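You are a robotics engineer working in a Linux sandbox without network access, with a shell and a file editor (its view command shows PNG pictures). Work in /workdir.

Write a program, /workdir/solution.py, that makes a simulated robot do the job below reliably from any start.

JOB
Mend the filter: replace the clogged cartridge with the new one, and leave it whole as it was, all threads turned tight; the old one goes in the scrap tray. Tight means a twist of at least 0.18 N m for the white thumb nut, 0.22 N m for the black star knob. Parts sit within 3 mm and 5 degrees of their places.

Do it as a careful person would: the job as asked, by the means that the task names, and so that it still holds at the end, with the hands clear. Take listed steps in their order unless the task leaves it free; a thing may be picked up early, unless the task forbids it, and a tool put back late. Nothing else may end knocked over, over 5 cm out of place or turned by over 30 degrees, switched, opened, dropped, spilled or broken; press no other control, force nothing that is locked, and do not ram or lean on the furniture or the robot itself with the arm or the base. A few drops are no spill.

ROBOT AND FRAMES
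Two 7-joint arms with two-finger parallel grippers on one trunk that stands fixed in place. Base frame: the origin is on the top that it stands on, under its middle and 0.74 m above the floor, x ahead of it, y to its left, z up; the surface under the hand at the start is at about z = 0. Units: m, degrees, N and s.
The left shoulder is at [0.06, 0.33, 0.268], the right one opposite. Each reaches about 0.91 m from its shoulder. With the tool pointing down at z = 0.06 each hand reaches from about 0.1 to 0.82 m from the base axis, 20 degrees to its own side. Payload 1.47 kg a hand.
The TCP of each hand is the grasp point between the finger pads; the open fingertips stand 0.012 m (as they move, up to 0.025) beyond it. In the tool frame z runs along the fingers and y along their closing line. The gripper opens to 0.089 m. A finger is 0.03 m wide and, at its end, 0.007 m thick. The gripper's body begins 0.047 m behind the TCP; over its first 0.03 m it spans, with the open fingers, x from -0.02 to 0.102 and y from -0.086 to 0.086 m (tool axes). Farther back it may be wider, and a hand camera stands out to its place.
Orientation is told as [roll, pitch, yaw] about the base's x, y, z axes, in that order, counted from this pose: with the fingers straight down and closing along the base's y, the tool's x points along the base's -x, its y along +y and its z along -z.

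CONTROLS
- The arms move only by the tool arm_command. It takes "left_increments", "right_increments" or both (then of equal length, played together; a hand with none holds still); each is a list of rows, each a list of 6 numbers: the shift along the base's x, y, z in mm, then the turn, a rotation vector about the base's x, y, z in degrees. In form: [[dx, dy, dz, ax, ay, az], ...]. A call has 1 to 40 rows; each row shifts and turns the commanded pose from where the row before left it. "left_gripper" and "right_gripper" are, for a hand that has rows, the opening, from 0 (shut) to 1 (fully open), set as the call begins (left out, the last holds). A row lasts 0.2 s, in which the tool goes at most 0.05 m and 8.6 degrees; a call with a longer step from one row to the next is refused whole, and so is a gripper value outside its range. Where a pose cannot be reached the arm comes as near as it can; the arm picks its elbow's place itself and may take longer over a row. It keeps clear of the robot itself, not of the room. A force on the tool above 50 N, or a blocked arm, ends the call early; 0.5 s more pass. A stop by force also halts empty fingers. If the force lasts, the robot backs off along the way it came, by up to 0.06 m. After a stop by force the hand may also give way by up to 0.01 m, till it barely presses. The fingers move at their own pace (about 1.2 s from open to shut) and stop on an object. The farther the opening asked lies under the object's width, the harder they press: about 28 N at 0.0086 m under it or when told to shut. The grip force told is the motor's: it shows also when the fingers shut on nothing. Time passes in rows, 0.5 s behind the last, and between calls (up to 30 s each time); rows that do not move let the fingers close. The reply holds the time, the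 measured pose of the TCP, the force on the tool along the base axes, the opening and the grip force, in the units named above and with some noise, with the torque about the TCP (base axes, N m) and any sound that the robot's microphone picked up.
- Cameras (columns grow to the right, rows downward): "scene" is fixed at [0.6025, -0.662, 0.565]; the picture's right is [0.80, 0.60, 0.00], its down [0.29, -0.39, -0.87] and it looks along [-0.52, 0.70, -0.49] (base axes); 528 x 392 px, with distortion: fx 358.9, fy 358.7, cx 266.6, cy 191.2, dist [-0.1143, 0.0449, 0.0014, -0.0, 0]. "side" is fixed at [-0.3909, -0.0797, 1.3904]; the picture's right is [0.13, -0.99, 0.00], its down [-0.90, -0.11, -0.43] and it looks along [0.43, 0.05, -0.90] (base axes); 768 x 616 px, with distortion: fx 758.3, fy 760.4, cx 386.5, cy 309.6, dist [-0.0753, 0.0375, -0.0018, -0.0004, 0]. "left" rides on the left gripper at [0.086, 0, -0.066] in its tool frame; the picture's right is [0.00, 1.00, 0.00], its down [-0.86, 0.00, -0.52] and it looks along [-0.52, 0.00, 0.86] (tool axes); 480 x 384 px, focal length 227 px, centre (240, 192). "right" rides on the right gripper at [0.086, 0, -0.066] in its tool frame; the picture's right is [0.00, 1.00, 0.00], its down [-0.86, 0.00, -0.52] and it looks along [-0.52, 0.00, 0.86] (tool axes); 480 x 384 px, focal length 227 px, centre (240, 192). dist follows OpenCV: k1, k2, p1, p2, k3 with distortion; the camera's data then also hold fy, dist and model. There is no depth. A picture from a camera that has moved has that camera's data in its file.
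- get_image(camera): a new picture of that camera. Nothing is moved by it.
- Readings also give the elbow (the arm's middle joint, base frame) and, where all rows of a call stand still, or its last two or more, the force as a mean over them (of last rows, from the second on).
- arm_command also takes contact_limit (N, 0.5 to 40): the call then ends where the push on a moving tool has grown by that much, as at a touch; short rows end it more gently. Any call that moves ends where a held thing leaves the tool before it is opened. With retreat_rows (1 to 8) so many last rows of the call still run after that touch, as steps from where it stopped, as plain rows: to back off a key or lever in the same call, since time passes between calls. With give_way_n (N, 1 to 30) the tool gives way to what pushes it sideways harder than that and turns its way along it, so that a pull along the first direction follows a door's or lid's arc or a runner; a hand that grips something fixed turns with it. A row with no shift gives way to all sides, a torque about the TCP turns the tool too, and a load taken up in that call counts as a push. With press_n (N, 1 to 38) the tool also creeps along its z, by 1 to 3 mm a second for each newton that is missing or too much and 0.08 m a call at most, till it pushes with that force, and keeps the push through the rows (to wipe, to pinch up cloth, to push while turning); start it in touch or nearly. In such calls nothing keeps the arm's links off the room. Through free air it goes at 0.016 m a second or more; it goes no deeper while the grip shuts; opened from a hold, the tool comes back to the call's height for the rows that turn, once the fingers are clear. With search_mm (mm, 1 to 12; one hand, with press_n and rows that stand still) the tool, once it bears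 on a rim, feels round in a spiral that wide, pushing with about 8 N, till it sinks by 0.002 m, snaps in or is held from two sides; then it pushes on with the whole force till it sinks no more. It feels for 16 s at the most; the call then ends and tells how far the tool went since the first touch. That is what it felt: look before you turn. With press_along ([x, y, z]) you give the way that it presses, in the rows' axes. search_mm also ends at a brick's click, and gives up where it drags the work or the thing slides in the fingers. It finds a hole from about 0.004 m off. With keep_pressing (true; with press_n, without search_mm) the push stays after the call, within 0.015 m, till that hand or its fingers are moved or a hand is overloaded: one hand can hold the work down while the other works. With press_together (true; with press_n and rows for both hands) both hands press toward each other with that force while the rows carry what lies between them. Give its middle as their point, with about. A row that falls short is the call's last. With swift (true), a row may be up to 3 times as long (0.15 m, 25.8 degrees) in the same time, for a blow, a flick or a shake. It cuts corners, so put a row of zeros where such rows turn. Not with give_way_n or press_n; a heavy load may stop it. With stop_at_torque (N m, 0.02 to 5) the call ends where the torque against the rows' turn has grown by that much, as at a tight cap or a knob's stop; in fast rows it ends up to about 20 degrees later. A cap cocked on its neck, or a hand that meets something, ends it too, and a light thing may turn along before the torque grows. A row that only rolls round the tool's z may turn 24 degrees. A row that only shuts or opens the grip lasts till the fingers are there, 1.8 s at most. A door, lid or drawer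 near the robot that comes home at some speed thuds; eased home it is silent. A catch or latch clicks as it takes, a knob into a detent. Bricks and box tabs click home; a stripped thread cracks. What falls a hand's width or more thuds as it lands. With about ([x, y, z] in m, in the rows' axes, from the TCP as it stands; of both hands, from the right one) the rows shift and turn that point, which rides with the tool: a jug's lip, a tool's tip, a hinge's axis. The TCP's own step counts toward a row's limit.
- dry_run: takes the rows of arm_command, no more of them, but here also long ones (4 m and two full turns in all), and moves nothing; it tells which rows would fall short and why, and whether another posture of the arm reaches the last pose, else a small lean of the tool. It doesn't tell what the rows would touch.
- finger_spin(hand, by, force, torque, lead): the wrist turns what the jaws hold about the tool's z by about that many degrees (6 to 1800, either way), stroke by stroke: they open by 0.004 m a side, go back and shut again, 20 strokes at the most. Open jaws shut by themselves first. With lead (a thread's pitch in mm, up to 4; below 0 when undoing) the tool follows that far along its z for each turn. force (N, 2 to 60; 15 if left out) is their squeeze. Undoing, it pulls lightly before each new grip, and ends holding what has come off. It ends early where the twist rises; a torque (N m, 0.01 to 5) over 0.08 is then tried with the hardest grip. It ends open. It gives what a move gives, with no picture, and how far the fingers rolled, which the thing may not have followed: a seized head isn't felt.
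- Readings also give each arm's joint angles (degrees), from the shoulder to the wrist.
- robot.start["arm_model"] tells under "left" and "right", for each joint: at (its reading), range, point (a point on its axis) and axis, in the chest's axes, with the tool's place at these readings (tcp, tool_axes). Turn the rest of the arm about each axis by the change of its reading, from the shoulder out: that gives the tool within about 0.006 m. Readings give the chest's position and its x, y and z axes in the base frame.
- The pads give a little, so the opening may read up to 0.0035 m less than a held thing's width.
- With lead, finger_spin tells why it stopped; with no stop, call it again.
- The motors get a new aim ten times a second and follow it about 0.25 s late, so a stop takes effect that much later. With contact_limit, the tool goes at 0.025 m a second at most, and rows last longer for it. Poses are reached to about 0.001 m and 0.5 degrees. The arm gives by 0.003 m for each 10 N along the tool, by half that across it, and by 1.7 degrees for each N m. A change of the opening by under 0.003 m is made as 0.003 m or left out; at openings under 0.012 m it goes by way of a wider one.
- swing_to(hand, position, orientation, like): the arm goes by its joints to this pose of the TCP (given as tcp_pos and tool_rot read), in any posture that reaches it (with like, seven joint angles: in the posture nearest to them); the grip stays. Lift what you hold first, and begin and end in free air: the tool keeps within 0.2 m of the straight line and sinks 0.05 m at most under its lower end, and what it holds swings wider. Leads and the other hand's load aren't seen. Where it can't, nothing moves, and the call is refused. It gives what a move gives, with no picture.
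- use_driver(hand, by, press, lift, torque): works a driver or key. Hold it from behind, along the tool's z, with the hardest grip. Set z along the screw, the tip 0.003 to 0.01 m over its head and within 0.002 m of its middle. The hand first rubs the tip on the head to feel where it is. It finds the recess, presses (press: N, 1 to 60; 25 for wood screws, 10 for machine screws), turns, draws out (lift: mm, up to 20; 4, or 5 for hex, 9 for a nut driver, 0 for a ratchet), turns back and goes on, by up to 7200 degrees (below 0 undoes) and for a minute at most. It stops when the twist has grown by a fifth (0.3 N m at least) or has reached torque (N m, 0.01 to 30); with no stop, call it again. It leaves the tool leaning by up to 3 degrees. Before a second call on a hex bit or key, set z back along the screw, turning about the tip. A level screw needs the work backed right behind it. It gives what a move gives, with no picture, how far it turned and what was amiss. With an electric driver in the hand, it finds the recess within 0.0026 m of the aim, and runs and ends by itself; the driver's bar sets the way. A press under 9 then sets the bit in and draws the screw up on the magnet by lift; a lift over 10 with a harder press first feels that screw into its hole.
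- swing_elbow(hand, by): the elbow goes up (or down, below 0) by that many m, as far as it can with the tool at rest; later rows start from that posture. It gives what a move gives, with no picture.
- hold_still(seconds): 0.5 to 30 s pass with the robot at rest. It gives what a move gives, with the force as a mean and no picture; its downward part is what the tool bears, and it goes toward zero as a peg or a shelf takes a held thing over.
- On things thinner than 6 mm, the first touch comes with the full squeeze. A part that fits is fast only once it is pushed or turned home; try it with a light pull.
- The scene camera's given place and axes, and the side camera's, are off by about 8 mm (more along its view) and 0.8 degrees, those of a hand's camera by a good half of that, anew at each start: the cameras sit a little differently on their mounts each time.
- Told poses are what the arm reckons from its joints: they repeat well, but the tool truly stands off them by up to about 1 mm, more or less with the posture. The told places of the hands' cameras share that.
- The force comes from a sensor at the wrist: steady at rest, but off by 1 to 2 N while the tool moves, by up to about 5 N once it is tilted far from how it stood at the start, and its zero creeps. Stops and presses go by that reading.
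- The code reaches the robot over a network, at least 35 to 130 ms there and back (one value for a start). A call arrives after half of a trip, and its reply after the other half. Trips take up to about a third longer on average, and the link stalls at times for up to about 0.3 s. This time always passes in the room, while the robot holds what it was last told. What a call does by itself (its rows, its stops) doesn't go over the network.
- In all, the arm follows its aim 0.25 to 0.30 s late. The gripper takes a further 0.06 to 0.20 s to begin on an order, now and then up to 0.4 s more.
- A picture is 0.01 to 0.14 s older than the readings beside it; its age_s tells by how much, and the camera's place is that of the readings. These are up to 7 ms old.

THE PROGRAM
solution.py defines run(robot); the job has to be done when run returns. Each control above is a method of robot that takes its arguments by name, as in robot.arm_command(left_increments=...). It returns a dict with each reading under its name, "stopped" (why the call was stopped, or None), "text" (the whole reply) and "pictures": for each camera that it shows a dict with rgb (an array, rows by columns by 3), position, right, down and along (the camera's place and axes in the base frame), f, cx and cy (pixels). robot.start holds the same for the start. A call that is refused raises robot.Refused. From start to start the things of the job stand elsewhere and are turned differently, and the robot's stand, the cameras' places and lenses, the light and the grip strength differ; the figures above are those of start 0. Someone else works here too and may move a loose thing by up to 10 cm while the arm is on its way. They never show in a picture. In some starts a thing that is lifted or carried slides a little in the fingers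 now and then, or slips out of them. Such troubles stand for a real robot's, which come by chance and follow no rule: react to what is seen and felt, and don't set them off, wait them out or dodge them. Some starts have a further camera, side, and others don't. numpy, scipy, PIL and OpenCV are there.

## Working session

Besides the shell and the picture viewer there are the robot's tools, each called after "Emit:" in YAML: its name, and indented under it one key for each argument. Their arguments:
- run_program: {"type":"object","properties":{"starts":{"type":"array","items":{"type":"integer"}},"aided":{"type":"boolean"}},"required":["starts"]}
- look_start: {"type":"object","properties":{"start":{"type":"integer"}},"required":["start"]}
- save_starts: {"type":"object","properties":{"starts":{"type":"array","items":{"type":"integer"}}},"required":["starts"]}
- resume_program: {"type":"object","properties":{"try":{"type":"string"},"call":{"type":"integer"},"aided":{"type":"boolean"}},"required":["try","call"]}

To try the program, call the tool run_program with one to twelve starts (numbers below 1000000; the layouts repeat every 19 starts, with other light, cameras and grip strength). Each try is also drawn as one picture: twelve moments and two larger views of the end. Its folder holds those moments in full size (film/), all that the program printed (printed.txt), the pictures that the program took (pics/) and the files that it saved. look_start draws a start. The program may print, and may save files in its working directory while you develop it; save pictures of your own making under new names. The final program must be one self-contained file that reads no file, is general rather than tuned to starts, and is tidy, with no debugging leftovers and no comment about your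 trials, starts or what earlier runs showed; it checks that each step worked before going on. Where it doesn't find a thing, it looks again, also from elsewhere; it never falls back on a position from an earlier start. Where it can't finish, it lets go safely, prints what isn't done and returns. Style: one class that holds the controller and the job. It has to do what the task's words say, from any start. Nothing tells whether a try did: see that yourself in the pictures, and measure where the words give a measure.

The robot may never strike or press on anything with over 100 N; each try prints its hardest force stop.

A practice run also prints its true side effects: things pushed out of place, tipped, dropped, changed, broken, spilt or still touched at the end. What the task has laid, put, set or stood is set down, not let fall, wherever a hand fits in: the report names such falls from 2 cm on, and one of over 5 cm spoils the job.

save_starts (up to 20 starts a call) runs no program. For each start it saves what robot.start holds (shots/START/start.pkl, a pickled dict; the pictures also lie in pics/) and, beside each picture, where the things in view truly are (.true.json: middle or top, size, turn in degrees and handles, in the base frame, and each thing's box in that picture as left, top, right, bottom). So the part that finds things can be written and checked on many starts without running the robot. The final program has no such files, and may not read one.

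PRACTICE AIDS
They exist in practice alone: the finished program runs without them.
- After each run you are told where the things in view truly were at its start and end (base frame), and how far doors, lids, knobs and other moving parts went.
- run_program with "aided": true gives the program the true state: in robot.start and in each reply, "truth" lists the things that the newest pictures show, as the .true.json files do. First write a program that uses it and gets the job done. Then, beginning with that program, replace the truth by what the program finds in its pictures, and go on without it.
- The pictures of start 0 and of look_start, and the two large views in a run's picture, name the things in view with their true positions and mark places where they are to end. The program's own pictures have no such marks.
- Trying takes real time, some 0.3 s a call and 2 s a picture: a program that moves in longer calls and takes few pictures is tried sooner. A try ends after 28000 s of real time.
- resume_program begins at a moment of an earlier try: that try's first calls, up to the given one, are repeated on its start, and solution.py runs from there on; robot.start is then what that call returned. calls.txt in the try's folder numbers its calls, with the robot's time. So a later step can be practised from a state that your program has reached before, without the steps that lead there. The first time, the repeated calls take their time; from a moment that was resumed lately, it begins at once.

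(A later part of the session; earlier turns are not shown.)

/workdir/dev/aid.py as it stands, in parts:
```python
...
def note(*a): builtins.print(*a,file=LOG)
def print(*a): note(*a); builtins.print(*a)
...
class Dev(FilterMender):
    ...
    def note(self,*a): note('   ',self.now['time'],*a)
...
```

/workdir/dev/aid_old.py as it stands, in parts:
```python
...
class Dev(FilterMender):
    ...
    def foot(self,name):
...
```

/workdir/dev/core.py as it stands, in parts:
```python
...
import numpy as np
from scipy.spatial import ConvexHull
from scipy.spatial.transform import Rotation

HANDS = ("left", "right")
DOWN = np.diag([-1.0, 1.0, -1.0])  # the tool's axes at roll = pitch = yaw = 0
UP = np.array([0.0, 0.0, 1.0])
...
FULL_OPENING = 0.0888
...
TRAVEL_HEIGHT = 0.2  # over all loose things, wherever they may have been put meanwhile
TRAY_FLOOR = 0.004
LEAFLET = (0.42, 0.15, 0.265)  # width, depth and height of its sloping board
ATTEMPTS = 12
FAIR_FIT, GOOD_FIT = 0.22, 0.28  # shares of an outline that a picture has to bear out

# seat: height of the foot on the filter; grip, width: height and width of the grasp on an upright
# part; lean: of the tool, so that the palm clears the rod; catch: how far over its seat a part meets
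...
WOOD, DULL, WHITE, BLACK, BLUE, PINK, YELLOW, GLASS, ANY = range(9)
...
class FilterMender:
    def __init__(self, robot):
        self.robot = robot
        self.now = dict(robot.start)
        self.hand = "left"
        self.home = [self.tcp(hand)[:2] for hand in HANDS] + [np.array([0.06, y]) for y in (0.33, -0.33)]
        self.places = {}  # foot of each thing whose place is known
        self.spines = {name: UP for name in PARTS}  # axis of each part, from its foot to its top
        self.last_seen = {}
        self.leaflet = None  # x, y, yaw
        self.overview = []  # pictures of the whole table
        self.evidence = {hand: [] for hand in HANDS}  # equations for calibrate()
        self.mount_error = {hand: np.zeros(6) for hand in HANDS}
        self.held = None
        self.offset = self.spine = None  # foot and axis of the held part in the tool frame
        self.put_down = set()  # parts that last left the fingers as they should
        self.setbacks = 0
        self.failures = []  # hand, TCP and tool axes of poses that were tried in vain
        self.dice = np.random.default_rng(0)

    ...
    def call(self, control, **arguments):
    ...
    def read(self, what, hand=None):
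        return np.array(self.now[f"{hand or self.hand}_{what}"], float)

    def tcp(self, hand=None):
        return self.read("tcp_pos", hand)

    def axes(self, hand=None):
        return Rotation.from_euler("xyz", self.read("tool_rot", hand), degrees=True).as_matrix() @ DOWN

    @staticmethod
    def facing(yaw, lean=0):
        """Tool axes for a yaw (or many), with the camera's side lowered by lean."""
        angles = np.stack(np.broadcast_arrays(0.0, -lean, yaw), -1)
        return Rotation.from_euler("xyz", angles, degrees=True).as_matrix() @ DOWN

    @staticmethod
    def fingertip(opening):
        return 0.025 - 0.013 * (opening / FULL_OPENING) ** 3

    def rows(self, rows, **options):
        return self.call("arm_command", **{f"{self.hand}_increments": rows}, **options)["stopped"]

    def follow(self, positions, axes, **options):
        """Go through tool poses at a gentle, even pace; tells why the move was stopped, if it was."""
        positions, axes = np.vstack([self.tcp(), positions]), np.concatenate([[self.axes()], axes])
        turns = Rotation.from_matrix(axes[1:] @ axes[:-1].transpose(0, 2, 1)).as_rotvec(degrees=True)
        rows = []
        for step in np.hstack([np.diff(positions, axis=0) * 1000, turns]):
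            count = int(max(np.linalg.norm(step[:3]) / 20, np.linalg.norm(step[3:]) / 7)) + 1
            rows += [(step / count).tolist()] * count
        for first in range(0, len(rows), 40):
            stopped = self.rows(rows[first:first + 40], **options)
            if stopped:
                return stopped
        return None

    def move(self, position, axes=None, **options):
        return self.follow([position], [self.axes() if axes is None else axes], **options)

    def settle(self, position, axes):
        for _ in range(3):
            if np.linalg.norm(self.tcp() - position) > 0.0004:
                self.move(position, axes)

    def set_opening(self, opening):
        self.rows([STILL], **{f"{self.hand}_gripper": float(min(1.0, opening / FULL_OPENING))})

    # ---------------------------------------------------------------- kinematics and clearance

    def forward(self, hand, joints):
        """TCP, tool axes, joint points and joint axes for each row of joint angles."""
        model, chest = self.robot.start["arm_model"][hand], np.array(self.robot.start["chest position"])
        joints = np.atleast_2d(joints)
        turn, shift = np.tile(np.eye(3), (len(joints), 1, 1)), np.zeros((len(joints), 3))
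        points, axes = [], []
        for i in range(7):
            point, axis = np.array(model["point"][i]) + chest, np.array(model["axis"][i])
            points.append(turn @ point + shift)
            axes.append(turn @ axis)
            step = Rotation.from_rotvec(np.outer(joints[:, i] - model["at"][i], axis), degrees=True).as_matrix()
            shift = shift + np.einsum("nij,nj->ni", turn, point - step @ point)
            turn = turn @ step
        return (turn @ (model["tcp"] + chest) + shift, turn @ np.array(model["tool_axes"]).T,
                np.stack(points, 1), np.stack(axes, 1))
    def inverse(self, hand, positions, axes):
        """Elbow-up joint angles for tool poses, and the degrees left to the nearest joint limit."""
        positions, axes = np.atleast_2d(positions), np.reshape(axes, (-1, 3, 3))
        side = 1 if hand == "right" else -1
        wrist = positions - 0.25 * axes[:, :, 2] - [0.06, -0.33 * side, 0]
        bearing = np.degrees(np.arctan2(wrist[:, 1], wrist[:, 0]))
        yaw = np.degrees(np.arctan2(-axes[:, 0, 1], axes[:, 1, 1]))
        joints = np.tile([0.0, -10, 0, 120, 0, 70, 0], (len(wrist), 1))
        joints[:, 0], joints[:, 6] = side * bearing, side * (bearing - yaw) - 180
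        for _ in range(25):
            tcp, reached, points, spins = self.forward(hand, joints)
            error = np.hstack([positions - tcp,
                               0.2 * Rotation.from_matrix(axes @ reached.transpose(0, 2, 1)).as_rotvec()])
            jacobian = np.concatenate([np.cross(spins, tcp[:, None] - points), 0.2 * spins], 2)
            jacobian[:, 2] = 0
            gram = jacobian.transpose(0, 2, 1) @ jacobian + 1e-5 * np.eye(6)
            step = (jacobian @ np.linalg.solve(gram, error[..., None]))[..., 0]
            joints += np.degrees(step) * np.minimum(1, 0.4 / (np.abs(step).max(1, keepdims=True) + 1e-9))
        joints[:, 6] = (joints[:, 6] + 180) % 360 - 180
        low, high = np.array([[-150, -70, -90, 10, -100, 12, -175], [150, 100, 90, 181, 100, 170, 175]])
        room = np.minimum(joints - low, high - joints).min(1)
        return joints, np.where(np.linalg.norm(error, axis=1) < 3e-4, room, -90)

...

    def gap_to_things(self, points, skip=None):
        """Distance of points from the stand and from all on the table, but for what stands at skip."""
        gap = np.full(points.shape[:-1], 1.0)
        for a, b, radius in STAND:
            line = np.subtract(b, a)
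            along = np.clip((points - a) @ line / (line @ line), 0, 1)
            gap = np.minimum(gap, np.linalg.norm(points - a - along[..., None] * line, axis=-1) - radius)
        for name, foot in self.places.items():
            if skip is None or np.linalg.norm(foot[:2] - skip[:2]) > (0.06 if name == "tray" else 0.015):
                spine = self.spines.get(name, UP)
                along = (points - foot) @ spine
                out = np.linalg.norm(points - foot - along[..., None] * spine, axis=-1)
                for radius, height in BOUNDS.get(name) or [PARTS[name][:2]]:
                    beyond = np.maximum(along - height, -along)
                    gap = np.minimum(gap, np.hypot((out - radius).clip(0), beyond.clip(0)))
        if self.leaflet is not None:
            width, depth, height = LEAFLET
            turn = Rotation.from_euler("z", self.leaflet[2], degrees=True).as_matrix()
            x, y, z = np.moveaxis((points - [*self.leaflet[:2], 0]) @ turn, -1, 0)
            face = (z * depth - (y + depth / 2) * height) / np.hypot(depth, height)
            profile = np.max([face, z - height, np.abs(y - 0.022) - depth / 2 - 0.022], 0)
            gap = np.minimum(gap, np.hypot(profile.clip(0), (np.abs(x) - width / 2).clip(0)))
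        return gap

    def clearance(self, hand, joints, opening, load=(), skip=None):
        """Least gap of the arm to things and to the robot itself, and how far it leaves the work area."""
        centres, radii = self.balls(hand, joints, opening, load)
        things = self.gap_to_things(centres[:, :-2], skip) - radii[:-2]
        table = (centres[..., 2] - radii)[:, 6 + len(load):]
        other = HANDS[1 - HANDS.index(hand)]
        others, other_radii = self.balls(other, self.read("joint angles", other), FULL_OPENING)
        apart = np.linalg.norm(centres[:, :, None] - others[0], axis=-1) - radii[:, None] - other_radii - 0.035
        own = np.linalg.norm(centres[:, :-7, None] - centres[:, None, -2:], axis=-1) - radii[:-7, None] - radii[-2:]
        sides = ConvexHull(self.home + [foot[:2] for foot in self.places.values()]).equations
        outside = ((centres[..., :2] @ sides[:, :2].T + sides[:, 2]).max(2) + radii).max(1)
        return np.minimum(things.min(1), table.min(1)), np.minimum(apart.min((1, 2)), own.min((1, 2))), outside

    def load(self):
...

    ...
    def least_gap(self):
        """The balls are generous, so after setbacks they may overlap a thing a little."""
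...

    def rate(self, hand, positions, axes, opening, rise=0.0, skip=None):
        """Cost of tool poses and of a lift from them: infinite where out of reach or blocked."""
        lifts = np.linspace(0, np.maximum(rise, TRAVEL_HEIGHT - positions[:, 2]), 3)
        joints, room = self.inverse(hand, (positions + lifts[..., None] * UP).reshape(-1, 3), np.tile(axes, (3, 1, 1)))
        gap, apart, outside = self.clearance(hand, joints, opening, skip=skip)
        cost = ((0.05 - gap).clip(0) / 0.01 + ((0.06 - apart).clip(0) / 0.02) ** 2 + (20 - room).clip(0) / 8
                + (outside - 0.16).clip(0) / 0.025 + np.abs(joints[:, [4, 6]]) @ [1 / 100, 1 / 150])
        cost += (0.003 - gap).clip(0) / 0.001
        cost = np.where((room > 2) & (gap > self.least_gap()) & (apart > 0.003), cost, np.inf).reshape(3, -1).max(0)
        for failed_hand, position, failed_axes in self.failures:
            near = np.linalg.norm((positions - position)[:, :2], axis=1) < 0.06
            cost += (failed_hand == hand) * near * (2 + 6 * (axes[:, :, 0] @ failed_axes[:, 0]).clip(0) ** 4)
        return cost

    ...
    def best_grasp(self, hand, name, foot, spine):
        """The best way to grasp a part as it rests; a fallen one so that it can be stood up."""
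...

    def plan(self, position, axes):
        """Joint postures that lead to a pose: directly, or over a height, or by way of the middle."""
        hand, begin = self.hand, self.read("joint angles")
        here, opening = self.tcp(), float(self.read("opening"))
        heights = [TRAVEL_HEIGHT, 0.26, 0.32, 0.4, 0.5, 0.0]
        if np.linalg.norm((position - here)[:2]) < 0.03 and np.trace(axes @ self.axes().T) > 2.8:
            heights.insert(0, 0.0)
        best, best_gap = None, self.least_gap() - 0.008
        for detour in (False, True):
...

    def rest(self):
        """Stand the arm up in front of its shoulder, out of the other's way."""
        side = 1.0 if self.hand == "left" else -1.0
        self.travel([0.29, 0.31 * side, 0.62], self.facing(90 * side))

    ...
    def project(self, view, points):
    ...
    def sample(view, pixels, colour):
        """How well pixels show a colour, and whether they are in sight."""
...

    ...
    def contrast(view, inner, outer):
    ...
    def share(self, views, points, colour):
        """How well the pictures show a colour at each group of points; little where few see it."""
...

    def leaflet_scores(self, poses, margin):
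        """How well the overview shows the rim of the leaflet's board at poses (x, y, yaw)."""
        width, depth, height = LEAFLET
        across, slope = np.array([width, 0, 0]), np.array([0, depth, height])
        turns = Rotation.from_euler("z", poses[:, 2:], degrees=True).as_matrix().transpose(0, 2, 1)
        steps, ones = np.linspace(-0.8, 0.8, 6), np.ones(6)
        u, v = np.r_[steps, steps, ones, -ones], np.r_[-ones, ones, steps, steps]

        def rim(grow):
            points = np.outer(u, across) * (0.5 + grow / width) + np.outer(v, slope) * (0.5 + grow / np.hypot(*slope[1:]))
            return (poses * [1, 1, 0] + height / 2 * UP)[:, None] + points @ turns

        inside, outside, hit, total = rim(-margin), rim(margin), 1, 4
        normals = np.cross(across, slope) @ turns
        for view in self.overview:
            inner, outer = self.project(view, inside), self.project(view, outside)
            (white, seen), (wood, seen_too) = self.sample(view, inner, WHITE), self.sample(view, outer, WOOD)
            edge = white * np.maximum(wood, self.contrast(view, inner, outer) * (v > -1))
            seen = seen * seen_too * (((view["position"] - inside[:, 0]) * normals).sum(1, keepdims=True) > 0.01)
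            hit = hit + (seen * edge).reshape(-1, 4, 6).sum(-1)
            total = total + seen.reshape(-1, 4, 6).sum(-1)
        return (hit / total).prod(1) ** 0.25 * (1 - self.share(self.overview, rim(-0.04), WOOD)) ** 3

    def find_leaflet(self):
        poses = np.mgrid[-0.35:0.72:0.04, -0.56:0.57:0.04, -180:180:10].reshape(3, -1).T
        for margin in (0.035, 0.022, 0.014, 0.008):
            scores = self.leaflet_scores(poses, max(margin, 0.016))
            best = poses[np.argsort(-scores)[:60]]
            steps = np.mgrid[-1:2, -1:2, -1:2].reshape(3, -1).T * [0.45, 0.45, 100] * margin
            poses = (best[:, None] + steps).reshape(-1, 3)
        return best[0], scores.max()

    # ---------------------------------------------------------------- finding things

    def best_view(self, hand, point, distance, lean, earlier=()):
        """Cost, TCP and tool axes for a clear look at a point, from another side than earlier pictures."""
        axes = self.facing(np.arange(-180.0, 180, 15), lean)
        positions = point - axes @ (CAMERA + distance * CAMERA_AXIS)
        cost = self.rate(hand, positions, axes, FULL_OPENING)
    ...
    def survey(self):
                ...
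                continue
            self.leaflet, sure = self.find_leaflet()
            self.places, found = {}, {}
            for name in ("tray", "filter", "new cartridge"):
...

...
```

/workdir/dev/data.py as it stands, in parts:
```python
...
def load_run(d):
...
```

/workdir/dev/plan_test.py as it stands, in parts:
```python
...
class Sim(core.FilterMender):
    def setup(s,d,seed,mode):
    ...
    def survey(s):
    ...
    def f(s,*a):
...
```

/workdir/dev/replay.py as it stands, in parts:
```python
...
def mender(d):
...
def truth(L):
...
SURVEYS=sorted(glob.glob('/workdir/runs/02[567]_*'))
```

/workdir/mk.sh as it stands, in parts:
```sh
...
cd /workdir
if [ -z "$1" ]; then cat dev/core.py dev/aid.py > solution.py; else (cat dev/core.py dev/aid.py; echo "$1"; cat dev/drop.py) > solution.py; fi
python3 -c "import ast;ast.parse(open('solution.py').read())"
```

```bash
cd /workdir && cp dev/core.py dev/core_c.py && python3 - <<'EOF'
import re
p='dev/core.py'; s=open(p).read()
def rep(a,b,n=1):
    global s
    assert s.count(a)==n,(a,s.count(a)); s=s.replace(a,b)
rep('''LEAFLET = (0.42, 0.15, 0.265)  # width, depth and height of its sloping board
''','''LEAFLET = (0.42, 0.15, 0.265)  # width, depth and height of its sloping board
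TABLE = np.array([1.25, 0.85])
OVERHANG = (0.01, 0.08)  # how far the arms may reach beyond the table's ends and its long sides
SHOULDERS = np.array([[0.06, 0.33, 0], [0.06, -0.33, 0]])
''')
rep('''        self.home = [self.tcp(hand)[:2] for hand in HANDS] + [np.array([0.06, y]) for y in (0.33, -0.33)]
''','')
rep('''        self.leaflet = None  # x, y, yaw
''','''        self.leaflet = None  # x, y, yaw
        self.table = np.array([0.25, 0.0, 90.0])  # the same; until it is seen, the arms keep near the middle
''')
rep('''        wrist = positions - 0.25 * axes[:, :, 2] - [0.06, -0.33 * side, 0]
''','''        wrist = positions - 0.25 * axes[:, :, 2] - SHOULDERS[HANDS.index(hand)]
''')
rep('''            turn = Rotation.from_euler("z", self.leaflet[2], degrees=True).as_matrix()
            x, y, z = np.moveaxis((points - [*self.leaflet[:2], 0]) @ turn, -1, 0)
''','''            x, y, z = np.moveaxis(self.local(self.leaflet, points), -1, 0)
''')
rep('''    def gap_to_things(self, points, skip=None):
''','''    @staticmethod
    def local(pose, points):
        """Points as seen from a pose (x, y, yaw)."""
        return (points - pose * [1, 1, 0]) @ Rotation.from_euler("z", pose[2], degrees=True).as_matrix()

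    @staticmethod
    def placed(poses, points):
        """Points that are given as seen from a pose, for each of many poses."""
        turns = Rotation.from_euler("z", poses[:, 2:], degrees=True).as_matrix()
        return (poses * [1, 1, 0])[:, None] + points @ turns.transpose(0, 2, 1)

    def within_table(self, points, overhang=0.0):
        return (TABLE / 2 + overhang - np.abs(self.local(self.table, points)[..., :2])).min(-1)

    def gap_to_things(self, points, skip=None):
''')
rep('''        """Least gap of the arm to things and to the robot itself, and how far it leaves the work area."""''',
'''        """Least gap of the arm to things, and to the robot itself and the room beyond the table."""''')
rep('''        sides = ConvexHull(self.home + [foot[:2] for foot in self.places.values()]).equations
        outside = ((centres[..., :2] @ sides[:, :2].T + sides[:, 2]).max(2) + radii).max(1)
        return np.minimum(things.min(1), table.min(1)), np.minimum(apart.min((1, 2)), own.min((1, 2))), outside
''','''        room = self.within_table(centres, OVERHANG) - radii
        return np.minimum(things.min(1), table.min(1)), np.hstack([apart.min(2), own.min(2), room]).min(1)
''')
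rep('from scipy.spatial import ConvexHull\n','')
rep('''        gap, apart, outside = self.clearance(hand, joints, opening, skip=skip)
        cost = ((0.05 - gap).clip(0) / 0.01 + ((0.06 - apart).clip(0) / 0.02) ** 2 + (20 - room).clip(0) / 8
                + (outside - 0.16).clip(0) / 0.025 + np.abs(joints[:, [4, 6]]) @ [1 / 100, 1 / 150])
        cost += (0.003 - gap).clip(0) / 0.001
''','''        gap, apart = self.clearance(hand, joints, opening, skip=skip)
        cost = ((0.05 - gap).clip(0) / 0.01 + (0.003 - gap).clip(0) / 0.001 + ((0.06 - apart).clip(0) / 0.02) ** 2
                + (20 - room).clip(0) / 8 + np.abs(joints[:, [4, 6]]) @ [1 / 100, 1 / 150])
''')
a=s.index('    def plan(self'); b=s.index('    def rest(self')
s=s[:a]+'''    def routes(self, position, axes):
        """Ways to a pose as lists of joint postures: straight or over a height, then with one or two detours."""
        here, begin = self.tcp(), self.read("joint angles")
        heights = [TRAVEL_HEIGHT, 0.26, 0.32, 0.4, 0.5, 0.0]
        if np.linalg.norm((position - here)[:2]) < 0.03 and np.trace(axes @ self.axes().T) > 2.8:
            heights.insert(0, 0.0)
        ends = []
        for height in heights:
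            stops = [[*point[:2], max(point[2], height)] for point in (here, position)] + [position]
            joints, room = self.inverse(self.hand, stops, [self.axes(), axes, axes])
            if room[int(here[2] > height - 0.01):].min() >= 0:
                ends.append(([begin, joints[0]][:1 + (here[2] < height - 0.01)],
                             list(joints[1 + (position[2] > height - 0.01):])))
                yield ends[-1][0] + ends[-1][1]
        points = self.dice.uniform([-0.25, -0.4, 0.3], [0.4, 0.4, 0.6], (400, 3)) + SHOULDERS[HANDS.index(self.hand)]
        joints, room = self.inverse(self.hand, points, self.facing(self.dice.uniform(-180, 180, len(points))))
        joints = joints[(room > 5) & (np.minimum(*self.clearance(self.hand, joints, FULL_OPENING, self.load())) > 0.03)]
        for count in range(400 if ends and len(joints) else 0):
            first, last = ends[count % len(ends)]
            detour = joints[self.dice.integers(len(joints), size=1 + count // 200)]
            detour[:, 6] = (first[-1][6] + last[0][6]) / 2
            yield first + list(detour) + last

    def plan(self, position, axes):
        """The first route that keeps well clear of everything, or else the one that keeps clearest."""
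        lowest, best, best_gap = min(self.tcp()[2], position[2]) - 0.015, None, self.least_gap() - 0.008
        for count, stops in enumerate(self.routes(position, axes)):
            route = stops[:1]
            for goal in stops[1:]:
                hops = int(np.max(np.abs(goal - route[-1]) / [50, 40, 60, 50, 60, 60, 120])) + 1
                route += list(np.linspace(route[-1], goal, hops + 1)[1:])
            path = np.concatenate([np.linspace(a, b, 14) for a, b in zip(route, route[1:])])
            gap, apart = self.clearance(self.hand, path, float(self.read("opening")), self.load())
            if self.forward(self.hand, path)[0][:, 2].min() > lowest and apart.min() > min(0, apart[0]) - 0.005:
                gap = np.minimum(gap, apart)
                if gap.min() >= min(0.03, gap[0], gap[-1]) - 0.003:
                    return route
                if gap.min() > best_gap + 0.003:
                    best, best_gap = route, gap.min()
            if count > 5 and best_gap > 0.015 - count * 1e-4:
                break
        if best is None:
            raise RuntimeError("there is no free way for the arm")
        return best

    def creep(self, route):
        """Follow joint postures slowly, by rows."""
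        path = [np.linspace(a, b, int(np.abs(b - a).max() / 6) + 2)[1:] for a, b in zip(route, route[1:])]
        return self.follow(*self.forward(self.hand, np.concatenate(path))[:2])

    def swing(self, joints, position, axes):
        angles = Rotation.from_matrix(axes @ DOWN).as_euler("xyz", degrees=True)
        try:
            return self.call("swing_to", hand=self.hand, position=position.tolist(), orientation=angles.tolist(),
                             like=joints.tolist())["stopped"]
        except RuntimeError:
            return self.creep([self.read("joint angles"), joints])

    def travel(self, position, axes):
        """Swing the empty hand to a pose; with a part in the fingers, go the same way slowly."""
        position = np.asarray(position)
        self.failures.append((self.hand, position, axes))
        route = self.plan(position, axes)
        if self.held:
            stopped = self.creep(route) or self.move(position, axes)
        else:
            positions, turns = self.forward(self.hand, route)[:2]
            positions[-1], turns[-1], stopped = position, axes, None
            for stop in zip(route[1:], positions[1:], turns[1:]):
                stopped = stopped or self.swing(*stop)
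        if stopped or np.linalg.norm(self.tcp() - position) > 0.01:
            raise RuntimeError(f"the arm did not get there: {stopped}")
        self.failures.pop()

'''+s[b:]
a=s.index('    def leaflet_scores(self'); b=s.index('    # ---------------------------------------------------------------- finding things')
s=s[:a]+'''    @staticmethod
    def border(count):
        """Points along the four sides of the square from -1 to 1."""
        steps, ones = np.linspace(-0.85, 0.85, count), np.ones(count)
        return np.c_[np.r_[steps, steps, ones, -ones], np.r_[-ones, ones, steps, steps]]

    def leaflet_scores(self, poses, margin):
        """How well the overview shows the rim of the leaflet's board at poses (x, y, yaw)."""
        width, depth, height = LEAFLET
        sides, border = np.array([[width, 0, 0], [0, depth, height]]), self.border(6)
        inside, outside, print_area = (
            self.placed(poses, border * (0.5 + grow / np.linalg.norm(sides, axis=1)) @ sides + height / 2 * UP)
            for grow in (-margin, margin, -0.04))
        normals = self.placed(poses * [0, 0, 1], np.cross(*sides))[:, 0]
        hit, total = 1, 4
        for view in self.overview:
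            inner, outer = self.project(view, inside), self.project(view, outside)
            (white, seen), (wood, seen_too) = self.sample(view, inner, WHITE), self.sample(view, outer, WOOD)
            edge = white * np.maximum(wood, self.contrast(view, inner, outer) * (border[:, 1] > -1))
            seen = seen * seen_too * (((view["position"] - inside[:, 0]) * normals).sum(1, keepdims=True) > 0.01)
            hit = hit + (seen * edge).reshape(-1, 4, 6).sum(-1)
            total = total + seen.reshape(-1, 4, 6).sum(-1)
        return (hit / total).prod(1) ** 0.25 * (1 - self.share(self.overview, print_area, WOOD)) ** 3

    def table_scores(self, poses, margin):
        """How well the overview shows the table's edges at poses (x, y, yaw); the robot stands within them."""
        inside, outside = (self.placed(poses, np.c_[self.border(12) * (TABLE / 2 + grow), np.zeros(48)])
                           for grow in (-margin, margin))
        hit = 0
        for view in self.overview:
            (wood, seen), (beyond, seen_too) = (self.sample(view, self.project(view, points), WOOD)
                                                for points in (inside, outside))
            hit = hit + wood * (1 - beyond) * seen * seen_too
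        carries = [(np.abs(self.local(pose, SHOULDERS)[:, :2]) < TABLE / 2 - 0.03).all() for pose in poses]
        return np.sqrt(hit.reshape(-1, 4, 12).mean(2)).sum(1) * carries

    @staticmethod
    def best_pose(scores, grid, turn):
        """Narrow a grid of poses down to the one with the best score; turn is degrees for each metre of shift."""
        poses, steps = grid.reshape(3, -1).T, np.mgrid[-1:2, -1:2, -1:2].reshape(3, -1).T * [1, 1, turn]
        for margin in (0.035, 0.022, 0.014, 0.008):
            found = scores(poses, max(margin, 0.016))
            best = poses[np.argsort(-found)[:60]]
            poses = (best[:, None] + steps * 0.45 * margin).reshape(-1, 3)
        return best[0], found.max()

'''+s[b:]
rep('''            self.leaflet, sure = self.find_leaflet()
''','''            self.table, _ = self.best_pose(self.table_scores, np.mgrid[-0.1:0.55:0.04, -0.36:0.37:0.04, 0:180:5], 110)
            self.leaflet, sure = self.best_pose(self.leaflet_scores,
                                                np.mgrid[-0.35:0.72:0.04, -0.56:0.57:0.04, -180:180:10], 220)
''')
open(p,'w').write(s)
p='dev/aid.py'; s=open(p).read()
rep('''    def find_leaflet(self):
        r=super().find_leaflet(); t=self.truth.get('leaflet'); self.note('leaflet',r,t and (t['centre'],t['yaw'])); return r
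''','''    def best_pose(self,f,*a):
        r=super().best_pose(f,*a); t=self.truth.get('leaflet'); self.note('leaflet',r,t and 'leaf' in f.__name__ and (t['centre'],t['yaw'])); return r
    def routes(self,*a):
        for self.nroute,r in enumerate(super().routes(*a)): yield r
    def plan(self,*a):
        r=super().plan(*a)
        if self.nroute>7: self.note('LONG PLAN',self.nroute,len(r),self.tcp(),a[0])
        return r
    def creep(self,route):
        if not self.held: self.note('CREEP')
        return super().creep(route)
''')
open(p,'w').write(s)
EOF
cd dev && cat > t_tab.py <<'EOF'
from replay import *
from multiprocessing import Pool
def one(d):
    L=load_run(d); m=mender(d); m.overview=[view(m,e) for e in L if e['now']['time']<36]; T=truth(L)
    out=[d[-7:]]
    for k in range(2):
        t=time.time()
        p,s=m.best_pose(m.table_scores, np.mgrid[-0.1:0.55:0.04, -0.36:0.37:0.04, 0:180:5], 110); t=time.time()-t
        g=np.mgrid[-0.1:0.55:0.04, -0.36:0.37:0.04, 25:160:5]; g[2]+=p[2]
        s2=m.best_pose(m.table_scores,g,110)[1]
        l,q=m.best_pose(m.leaflet_scores,np.mgrid[-0.35:0.72:0.04, -0.56:0.57:0.04, -180:180:10], 220)
        out+=[p.round(3),round(s,2),round(s2,2),round(t,1),'leaf',(l-[*T['leaflet']['centre'][:2],T['leaflet']['yaw']]).round(3),round(q,2),'|']
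        m.overview=[v for v in m.overview if v['camera']!='side']
    return out
if __name__=='__main__':
    for r in Pool(2).imap(one,SURVEYS[:19]): print(*r)
EOF
python3 t_tab.py; cat plan_test.py
```

```text
from replay import *
from multiprocessing import Pool
np.set_printoptions(precision=2)
class Sim(core.FilterMender):
    def setup(s,d,seed,mode):
        L=load_run(d); s.T=truth(L); s.rng=np.random.default_rng(seed); s.mode=mode; s.log=[]; s.real={}; s.gaps=[1,1]
        s.overview=[core.FilterMender.develop(s,load_pic(e['file']),e['cam']) for e in L if e['now']['time']<40 and not s.now.update(e['now'])]
        s.now.update(L[-1]['now']); s.hand=L[-1]['cam']; s.done=False
    def survey(s):
        T=s.T; t=T.get('leaflet')
        if t: y=np.radians(t['yaw']); s.leaflet=np.r_[np.array(t['centre'][:2])+0.02*np.array([np.sin(y),-np.cos(y)]),t['yaw']]
        else: s.leaflet=np.array([-.2,-.05,128])
        for n,k in (('filter','black star knob'),('tray','scrap tray'),('new cartridge','cartridge')): s.places[n]=np.r_[T[k]['centre'][:2],0]
        s.places.update({n:s.on_rod(p.seat) for n,p in PARTS.items() if n!='new cartridge'}); s.get_bearings()
    def put(s,p,a):
        j,room=s.inverse(s.hand,p,a)
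        if room[0]<-5: s.log.append('UNREACH'); return
        s.now.update({s.hand+'_tcp_pos':np.array(p),s.hand+'_tool_rot':Rotation.from_matrix(a@DOWN).as_euler('xyz',degrees=True),s.hand+'_joint angles':j[0]})
        g,ap,_=s.clearance(s.hand,j,float(s.read('opening')),skip=None); s.gaps[1]=min(s.gaps[1],ap[0])
    def follow(s,P,A,**k): s.put(P[-1],A[-1])
    def call(s,c,**k):
        if c=='swing_to':
            p,a=s.forward(s.hand,k['like'])[:2]; s.put(np.array(k['position']),a[0])
        return {'stopped':'come off' if c=='finger_spin' else None}
    def set_opening(s,o): s.now[s.hand+'_opening']=min(o,FULL_OPENING)
    def grip(s,n,w): s.set_opening(w)
    def look(s,c=None): return {'told':(0,[s.axes()[:,1]])}
    def look_from_afar(s): return []
    def sight(s,*a): s.evidence[s.hand]=[1]; return True
    def calibrate(s,*a): pass
    def straighten(s): pass
    def tighten(s): pass
    def spots(s,v,n,a,r): return [(s.places[n],1)]
    def use(s,h):
        if h!=s.hand: s.log.append(h[0].upper())
        super().use(h)
    def locate(s,n,v,reach):
        if s.mode and reach==.006 and not s.done and s.rng.random()<(1 if n=='knob' else .3):
            old=s.places[n]; s.forget(n); s.done=True; p=PARTS[n]
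            while 1:
                t=np.radians(s.rng.choice(p.tilts[1:])) if s.mode==2 else 0; b=s.rng.uniform(0,7); sp=np.array([np.sin(t)*np.cos(b),np.sin(t)*np.sin(b),np.cos(t)])
                f=old*[1,1,0]+np.r_[s.rng.uniform(-.07,.07,2)*s.mode,s.extent(n,-sp[2])]
                if min(s.gap_to_things(np.array([f,f+sp*p.height])))>p.radius+.003: break
            s.real[n]=f,sp; s.log.append(f'<{n} {f[:2]} {np.degrees(t):.0f}>'); raise RuntimeError('moved')
    def release(s,foot,rise):
        n=s.held; sp=s.axes()@s.spine; t=np.degrees(np.arccos(sp[2].clip(-1,1))); lim={"knob":24,"nut":42,"bell":28}.get(n,38)
        if t>1: s.log.append(f'tilt{t:.0f}')
        t=0 if t<lim else np.radians(min(PARTS[n].tilts[1:],key=lambda x:abs(x-t))); b=np.arctan2(sp[1],sp[0]); sp=np.array([np.sin(t)*np.cos(b),np.sin(t)*np.sin(b),np.cos(t)])
        s.real[n]=np.r_[foot[:2],s.extent(n,-sp[2])],sp; super().release(foot,rise)
        if not np.allclose(foot[:2],s.places['filter'][:2]): s.log.append(f'{n[:3]}{foot[:2]}')
    def search(s,n):
        f=s.real[n][0]; s.use_nearer_hand(f,.22); k=len(s.look_at(f,.22,(0,25,25))); s.log.append(f'v{k}'); s.places[n],s.spines[n]=s.real[n]
    def back_off(s):
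        import sys
        super().back_off()
def wrap(n):
    base=getattr(Sim,n)
    def f(s,*a):
        try: return base(s,*a)
        except RuntimeError as e:
            if str(e)!='moved': s.log.append(f'!{n[:4]}:{str(e)[-7:]}')
            raise
    setattr(Sim,n,f)
for n in ('take_off','pick_up','set_down','mount','free_spot','rest','search'): wrap(n)
def one(a):
    d,seed,mode=a; m=Sim(mender(d).robot); m.setup(d,seed,mode); core.print=lambda x:m.log.append('FAIL')
    t=time.time(); m.work(); return f"{d.split('start')[-1]} {seed} apart {m.gaps[1]:.3f} {time.time()-t:.0f}s "+' '.join(m.log).replace('  ',' ')
if __name__=='__main__':
    mode=int(sys.argv[1]); seeds=range(int(sys.argv[2]),int(sys.argv[3]))
    for r in Pool(2).imap(one,[(d,k*100+i,mode) for k in seeds for i,d in enumerate(SURVEYS[:19])]):
        if mode==0 or '!' in r or 'UNR' in r or len(sys.argv)>4: print(r[:420])multiprocessing.pool.RemoteTraceback: 
"""
Traceback (most recent call last):
  File "/workdir/dev/t_tab.py", line 11, in one
    l,q=m.best_pose(m.leaflet_scores,np.mgrid[-0.35:0.72:0.04, -0.56:0.57:0.04, -180:180:10], 220)
        ~~~~~~~~~~~^^^^^^^^^^^^^^^^^^^^^^^^^^^^^^^^^^^^^^^^^^^^^^^^^^^^^^^^^^^^^^^^^^^^^^^^^^^^^^^
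  File "/workdir/dev/core.py", line 691, in best_pose
    found = scores(poses, max(margin, 0.016))
  File "/workdir/dev/core.py", line 663, in leaflet_scores
    normals = self.placed(poses * [0, 0, 1], np.cross(*sides))[:, 0]
              ~~~~~~~~~~~^^^^^^^^^^^^^^^^^^^^^^^^^^^^^^^^^^^^^
  File "/workdir/dev/core.py", line 220, in placed
    return (poses * [1, 1, 0])[:, None] + points @ turns.transpose(0, 2, 1)
           ~~~~~~~~~~~~~~~~~~~~~~~~~~~~~^~~~~~~~~~~~~~~~~~~~~~~~~~~~~~~~~~~
numpy._core._exceptions._ArrayMemoryError: Unable to allocate 17.8 GiB for an array with shape (28188, 28188, 3) and data type float64
"""

The above exception was the direct cause of the following exception:

Traceback (most recent call last):
  File "/workdir/dev/t_tab.py", line 16, in <module>
    for r in Pool(2).imap(one,SURVEYS[:19]): print(*r)
             ~~~~~~~~~~~~^^^^^^^^^^^^^^^^^^
numpy._core._exceptions._ArrayMemoryError: Unable to allocate 17.8 GiB for an array with shape (28188, 28188, 3) and data type float64
```

```bash
cd /workdir/dev && sed -i 's/np.cross(\*sides))\[:, 0\]/np.cross(*sides)[None])[:, 0]/' core.py && python3 t_tab.py && python3 -c "
import pickle
print({(tuple(pickle.load(open(f'/workdir/shots/{n}/start.pkl','rb'))['arm_model'][h]['point'][1]),tuple(pickle.load(open(f'/workdir/shots/{n}/start.pkl','rb'))['chest position'])) for n in range(19) for h in('left','right')})"
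python3 - <<'EOF'
p='plan_test.py'; s=open(p).read()
s=s.replace("g,ap,_=s.clearance","g,ap=s.clearance")
s=s.replace("""        for n,k in (('filter'""","""        f=T['black star knob']['centre']; s.table=np.array([f[0],f[1],90 if abs(f[0]-.22)<.005 else 135])
        for n,k in (('filter'""")
open(p,'w').write(s)
EOF
time python3 plan_test.py 0 0 1
```

```text
_start1 [ 0.226 -0.028 90.693] 5.16 3.13 5.7 leaf [-0.015  0.006  1.643] 0.52 | [ 0.226 -0.028 90.693] 4.56 2.97 3.6 leaf [-0.015  0.006  1.643] 0.46 |
_start0 [ 0.23 -0.03 90.05] 5.9 3.42 4.9 leaf [-0.018  0.005 -0.099] 0.75 | [ 0.236 -0.03  90.396] 5.03 3.05 4.2 leaf [-0.018  0.005 -0.099] 0.74 |
start10 [  0.254  -0.068 135.396] 4.51 3.32 4.4 leaf [-0.025 -0.009 -0.257] 0.76 | [  0.254  -0.072 135.693] 3.87 2.61 3.2 leaf [-0.019 -0.022 -1.643] 0.74 |
_start2 [ 0.226 -0.04  90.644] 4.93 2.78 3.9 leaf [-0.02   0.007 -3.029] 0.72 | [ 0.226 -0.04  90.693] 4.7 2.6 3.2 leaf [-0.02   0.001 -1.743] 0.71 |
_start3 [ 0.214 -0.044 88.664] 4.66 3.15 3.4 leaf [-0.024 -0.01  -1.208] 0.63 | [ 0.22  -0.046 88.514] 4.26 2.69 3.3 leaf [-0.024  0.011 -2.099] 0.59 |
_start4 [  0.18   -0.056 134.356] 4.18 2.94 3.6 leaf [ 0.017  0.019 -0.971] 0.63 | [  0.172  -0.058 136.089] 3.67 2.69 3.0 leaf [ 0.017  0.023 -2.257] 0.56 |
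_start5 [ 0.23  -0.03  90.693] 4.93 2.85 4.0 leaf [-0.023 -0.003  1.327] 0.75 | [ 0.234 -0.03  90.396] 4.61 2.65 2.8 leaf [-0.013  0.009  1.327] 0.75 |
_start6 [ 0.208 -0.03  90.396] 5.29 3.0 4.0 leaf [-0.024 -0.001 -0.079] 0.7 | [ 0.208 -0.03  90.396] 5.01 2.84 3.5 leaf [-0.024 -0.001 -0.079] 0.72 |
_start7 [ 0.234 -0.036 90.693] 5.17 2.97 4.4 leaf [-0.017 -0.01   0.357] 0.79 | [ 0.236 -0.036 91.732] 4.91 2.85 2.6 leaf [-0.017 -0.01   0.357] 0.78 |
_start8 [ 0.232  0.022 90.396] 4.64 3.01 3.6 leaf [-0.025  0.005  1.029] 0.73 | [ 0.232  0.022 90.396] 4.49 2.9 2.7 leaf [-0.025  0.009  1.029] 0.7 |
_start9 [  0.251  -0.074 135.05 ] 4.67 3.11 3.2 leaf [-0.015 -0.019 -0.327] 0.74 | [  0.248  -0.072 135.396] 4.28 2.82 2.6 leaf [-0.023 -0.013 -0.029] 0.76 |
start11 [ 0.224 -0.03  91.782] 4.18 2.88 3.1 leaf [-0.026  0.014 -1.257] 0.7 | [ 0.224 -0.03  91.782] 3.87 2.74 2.5 leaf [-0.024  0.012 -1.357] 0.68 |
start12 [ 0.232 -0.036 90.05 ] 5.52 3.27 2.7 leaf [-0.015 -0.005 -0.327] 0.68 | [ 0.224 -0.044 89.95 ] 5.14 3.06 3.0 leaf [-0.025  0.007  1.851] 0.73 |
start13 [  0.254  -0.066 135.396] 4.96 3.6 3.4 leaf [-0.019 -0.013 -1.079] 0.78 | [  0.252  -0.068 134.604] 4.28 2.94 3.1 leaf [-0.025 -0.007  0.208] 0.76 |
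start14 [ 0.229 -0.03  91.04 ] 5.03 3.09 2.4 leaf [-0.014 -0.005  1.386] 0.69 | [ 0.23  -0.03  91.089] 4.63 2.85 3.1 leaf [-0.019 -0.009 -0.099] 0.69 |
start15 [ 0.23  -0.034 90.396] 5.89 3.32 2.4 leaf [-0.013  0.002  0.436] 0.76 | [ 0.232 -0.04  91.336] 5.21 2.99 2.5 leaf [-0.019  0.     1.822] 0.78 |
start16 [  0.26   -0.07  135.396] 4.74 3.17 3.9 leaf [-0.004 -0.022  0.357] 0.76 | [  0.26   -0.074 134.604] 4.09 2.77 2.0 leaf [-0.012 -0.014 -0.436] 0.74 |
start17 [ 0.22   0.004 90.05 ] 5.29 3.2 3.0 leaf [-0.022  0.001  0.327] 0.75 | [ 0.22   0.004 90.396] 4.87 2.88 2.1 leaf [-0.022  0.002  0.029] 0.75 |
start18 [ 0.226 -0.046 90.644] 5.46 3.14 2.0 leaf [-0.026 -0.003  1.099] 0.68 | [ 0.224 -0.046 90.396] 5.19 2.88 2.3 leaf [-0.026 -0.003  0.901] 0.64 |
{((0.06, 0.33, 0.0), (-0.0001, -0.0001, 0.268)), ((0.06, -0.33, 0.0), (0.0001, -0.0, 0.2679)), ((0.06, -0.33, 0.0), (-0.0, 0.0002, 0.268)), ((0.06, -0.33, 0.0), (-0.0, -0.0001, 0.2681)), ((0.06, -0.33, 0.0), (0.0001, -0.0, 0.2681)), ((0.06, -0.33, 0.0), (-0.0, -0.0001, 0.268)), ((0.06, 0.33, 0.0), (-0.0, 0.0002, 0.268)), ((0.06, -0.33, 0.0), (0.0001, 0.0, 0.2682)), ((0.06, -0.33, 0.0), (0.0001, 0.0001, 0.2681)), ((0.06, 0.33, 0.0), (0.0001, -0.0, 0.2681)), ((0.06, 0.33, 0.0), (0.0001, -0.0, 0.2679)), ((0.06, 0.33, 0.0), (-0.0, -0.0001, 0.2681)), ((0.06, -0.33, 0.0), (-0.0001, 0.0001, 0.268)), ((0.06, -0.33, 0.0), (-0.0, -0.0, 0.268)), ((0.06, 0.33, 0.0), (0.0001, 0.0, 0.2682)), ((0.06, 0.33, 0.0), (-0.0, -0.0001, 0.268)), ((0.06, -0.33, 0.0), (0.0, 0.0, 0.2681)), ((0.06, 0.33, 0.0), (0.0001, 0.0001, 0.2681)), ((0.06, -0.33, 0.0), (-0.0, 0.0, 0.2679)), ((0.06, 0.33, 0.0), (-0.0001, 0.0001, 0.268)), ((0.06, 0.33, 0.0), (-0.0, -0.0, 0.268)), ((0.06, -0.33, 0.0), (0.0001, -0.0002, 0.268)), ((0.06, -0.33, 0.0), (-0.0001, 0.0002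, 0.268)), ((0.06, -0.33, 0.0), (0.0002, -0.0001, 0.2679)), ((0.06, 0.33, 0.0), (0.0, 0.0, 0.2681)), ((0.06, 0.33, 0.0), (-0.0, 0.0, 0.2679)), ((0.06, -0.33, 0.0), (0.0001, -0.0002, 0.2679)), ((0.06, 0.33, 0.0), (0.0001, -0.0002, 0.268)), ((0.06, -0.33, 0.0), (-0.0001, -0.0001, 0.268)), ((0.06, 0.33, 0.0), (-0.0001, 0.0002, 0.268)), ((0.06, 0.33, 0.0), (0.0002, -0.0001, 0.2679)), ((0.06, 0.33, 0.0), (0.0001, -0.0002, 0.2679))}
1 0 apart 0.047 9s kno[0.37 0.1 ] bel[0.5 0.07] nut[0.27 0.12] old[0.24 0.3 ]
0 1 apart 0.021 7s kno[ 0.27 -0.23] bel[0.42 0.17] nut[0.3 0.12] old[0.24 0.3 ]
10 2 apart 0.007 31s kno[0.15 0.02] !free:he bell !free:he bell !free:he bell bel[ 0.07 -0.13] nut[0.22 0.07] old[0.03 0.17] !pick:reached !pick:reached !pick:reached
2 3 apart 0.032 12s kno[0.3 0.12] bel[0.4 0.2] nut[ 0.3 -0.15] old[0.24 0.3 ]
3 4 apart 0.034 6s kno[0.37 0.1 ] bel[0.5 0.02] nut[ 0.32 -0.18] old[0.24 0.3 ] R
4 5 apart 0.007 8s kno[ 0.38 -0.09] bel[0.45 0.04] nut[ 0.3 -0.14] old[ 0.4 -0.32]
5 6 apart 0.038 12s kno[0.3 0.12] bel[0.4 0.2] nut[ 0.32 -0.13] old[0.24 0.3 ]
6 7 apart 0.077 8s kno[0.37 0.1 ] bel[ 0.47 -0. ] nut[0.27 0.12] old[0.24 0.3 ]
7 8 apart 0.029 10s kno[0.35 0.12] bel[0.47 0.12] nut[0.25 0.12] old[0.24 0.3 ]
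8 9 apart 0.070 9s kno[0.37 0.15] bel[0.5 0.12] nut[0.37 0.05] old[0.24 0.35]
9 10 apart 0.030 18s kno[ 0.32 -0.3 ] bel[ 0.47 -0.2 ] nut[0.15 0.02] old[0.03 0.17]
11 11 apart 0.059 8s kno[0.35 0.12] bel[0.45 0.15] nut[0.37 0.02] old[0.24 0.3 ]
12 12 apart 0.077 6s kno[0.37 0.1 ] bel[0.5 0.02] nut[ 0.37 -0. ] old[0.24 0.3 ]
13 13 apart 0.029 11s kno[0.3 0.1] bel[ 0.4 -0.15] nut[0.37 0.17] old[0.03 0.17]
14 14 apart 0.036 5s kno[0.35 0.12] bel[0.15 0.12] nut[0.47 0.12] old[0.24 0.3 ]
15 15 apart 0.035 6s kno[0.37 0.1 ] bel[0.15 0.12] nut[0.5 0.07] old[0.24 0.3 ]
16 16 apart 0.007 20s kno[ 0.32 -0.3 ] !free:he bell !free:he bell !free:he bell bel[ 0.07 -0.13] nut[0.15 0.02] old[0.03 0.17] !pick:reached !pick:reached !pick:reached
17 17 apart 0.027 7s kno[0.37 0.15] bel[0.5 0.1] nut[0.27 0.17] old[0.24 0.35]
18 18 apart 0.020 7s kno[0.37 0.1 ] bel[ 0.47 -0. ] nut[0.27 0.12] old[0.24 0.3 ]
real	1m46.463s
user	3m25.046s
sys	0m1.814s
```

```bash
cd /workdir/dev && cat > t_x.py <<'EOF'
from plan_test import *
for i in (2,16,10,13,5):
    d=SURVEYS[i]; m=Sim(mender(d).robot); m.setup(d,0,0); m.survey(); print(d,m.places['new cartridge'],m.leaflet,m.table,m.hand)
    for oh in ((.01,.08),(.01,1),(1,.08),(1,1)):
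        core.OVERHANG=oh
        g=[m.best_grasp(h,'new cartridge',m.places['new cartridge'],UP) for h in HANDS]
        print(oh,[(round(x.cost,1),m.inverse(h,x.position,x.axes)[0][0].round()) for h,x in zip(HANDS,g)])
    core.OVERHANG=(.01,.08)
EOF
python3 t_x.py; cd ..; python3 dev/mont.py v/l10.png 2 1.5 shots/10/pics/000_side.png shots/10/pics/000_scene.png shots/16/pics/000_side.png shots/16/pics/000_scene.png
```

```text
/workdir/runs/026_start10 [ 0.33 -0.2   0.  ] [  0.46  -0.05 -54.  ] [  0.25  -0.08 135.  ] left
(0.01, 0.08) [(np.float64(1.7), array([54., 59.,  0., 57., 22., 89., 39.])), (np.float64(1.9), array([  7.,  -0.,   0., 153.,  41.,  50.,  33.]))]
(0.01, 1) [(np.float64(1.7), array([54., 59.,  0., 57., 22., 89., 39.])), (np.float64(1.9), array([  7.,  -0.,   0., 153.,  41.,  50.,  33.]))]
(1, 0.08) [(np.float64(1.7), array([54., 59.,  0., 57., 22., 89., 39.])), (np.float64(1.9), array([  7.,  -0.,   0., 153.,  41.,  50.,  33.]))]
(1, 1) [(np.float64(1.7), array([54., 59.,  0., 57., 22., 89., 39.])), (np.float64(1.9), array([  7.,  -0.,   0., 153.,  41.,  50.,  33.]))]
/workdir/runs/027_start16 [ 0.37 -0.17  0.  ] [  0.45   0.03 -46.  ] [  0.25  -0.08 135.  ] left
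(0.01, 0.08) [(np.float64(1.6), array([50., 60.,  0., 55., 20., 91., 35.])), (np.float64(3.1), array([ 11.,   9.,   0., 140.,  36.,  54.,  33.]))]
(0.01, 1) [(np.float64(1.6), array([50., 60.,  0., 55., 20., 91., 35.])), (np.float64(3.1), array([ 11.,   9.,   0., 140.,  36.,  54.,  33.]))]
(1, 0.08) [(np.float64(1.6), array([50., 60.,  0., 55., 20., 91., 35.])), (np.float64(3.1), array([ 11.,   9.,   0., 140.,  36.,  54.,  33.]))]
(1, 1) [(np.float64(1.6), array([50., 60.,  0., 55., 20., 91., 35.])), (np.float64(3.1), array([ 11.,   9.,   0., 140.,  36.,  54.,  33.]))]
/workdir/runs/026_start9 [ 0.34 -0.16  0.  ] [  0.48   0.01 -37.  ] [  0.25  -0.08 135.  ] left
(0.01, 0.08) [(np.float64(1.7), array([55., 59.,  0., 57., 13., 94., 22.])), (np.float64(7.0), array([ 14.,   2.,   0., 151.,  45.,  47.,  37.]))]
(0.01, 1) [(np.float64(1.7), array([55., 59.,  0., 57., 13., 94., 22.])), (np.float64(7.0), array([ 14.,   2.,   0., 151.,  45.,  47.,  37.]))]
(1, 0.08) [(np.float64(1.7), array([55., 59.,  0., 57., 13., 94., 22.])), (np.float64(7.0), array([ 14.,   2.,   0., 151.,  45.,  47.,  37.]))]
(1, 1) [(np.float64(1.7), array([55., 59.,  0., 57., 13., 94., 22.])), (np.float64(7.0), array([ 14.,   2.,   0., 151.,  45.,  47.,  37.]))]
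/workdir/runs/027_start13 [ 0.36 -0.32  0.  ] [  0.55  -0.07 -61.  ] [  0.25  -0.08 135.  ] left
(0.01, 0.08) [(np.float64(2.1), array([56., 61.,  0., 58., 38., 63., 78.])), (np.float64(1.2), array([  1.,  13.,   0., 133.,   1.,  67.,   1.]))]
(0.01, 1) [(np.float64(2.1), array([56., 61.,  0., 58., 38., 63., 78.])), (np.float64(1.2), array([  1.,  13.,   0., 133.,   1.,  67.,   1.]))]
(1, 0.08) [(np.float64(2.1), array([56., 61.,  0., 58., 38., 63., 78.])), (np.float64(1.2), array([  1.,  13.,   0., 133.,   1.,  67.,   1.]))]
(1, 1) [(np.float64(2.1), array([56., 61.,  0., 58., 38., 63., 78.])), (np.float64(1.2), array([  1.,  13.,   0., 133.,   1.,  67.,   1.]))]
/workdir/runs/026_start4 [0.25 0.07 0.  ] [ -0.2   -0.05 128.  ] [  0.18  -0.06 135.  ] right
(0.01, 0.08) [(np.float64(4.1), array([ 37.,  -2.,   0., 156.,  54.,  42.,  41.])), (np.float64(1.2), array([64., 35.,  0., 98.,  2., 80.,  3.]))]
(0.01, 1) [(np.float64(4.1), array([ 37.,  -2.,   0., 156.,  54.,  42.,  41.])), (np.float64(1.2), array([64., 35.,  0., 98.,  2., 80.,  3.]))]
(1, 0.08) [(np.float64(4.1), array([ 37.,  -2.,   0., 156.,  54.,  42.,  41.])), (np.float64(1.2), array([64., 35.,  0., 98.,  2., 80.,  3.]))]
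(1, 1) [(np.float64(4.1), array([ 37.,  -2.,   0., 156.,  54.,  42.,  41.])), (np.float64(1.2), array([64., 35.,  0., 98.,  2., 80.,  3.]))]
```

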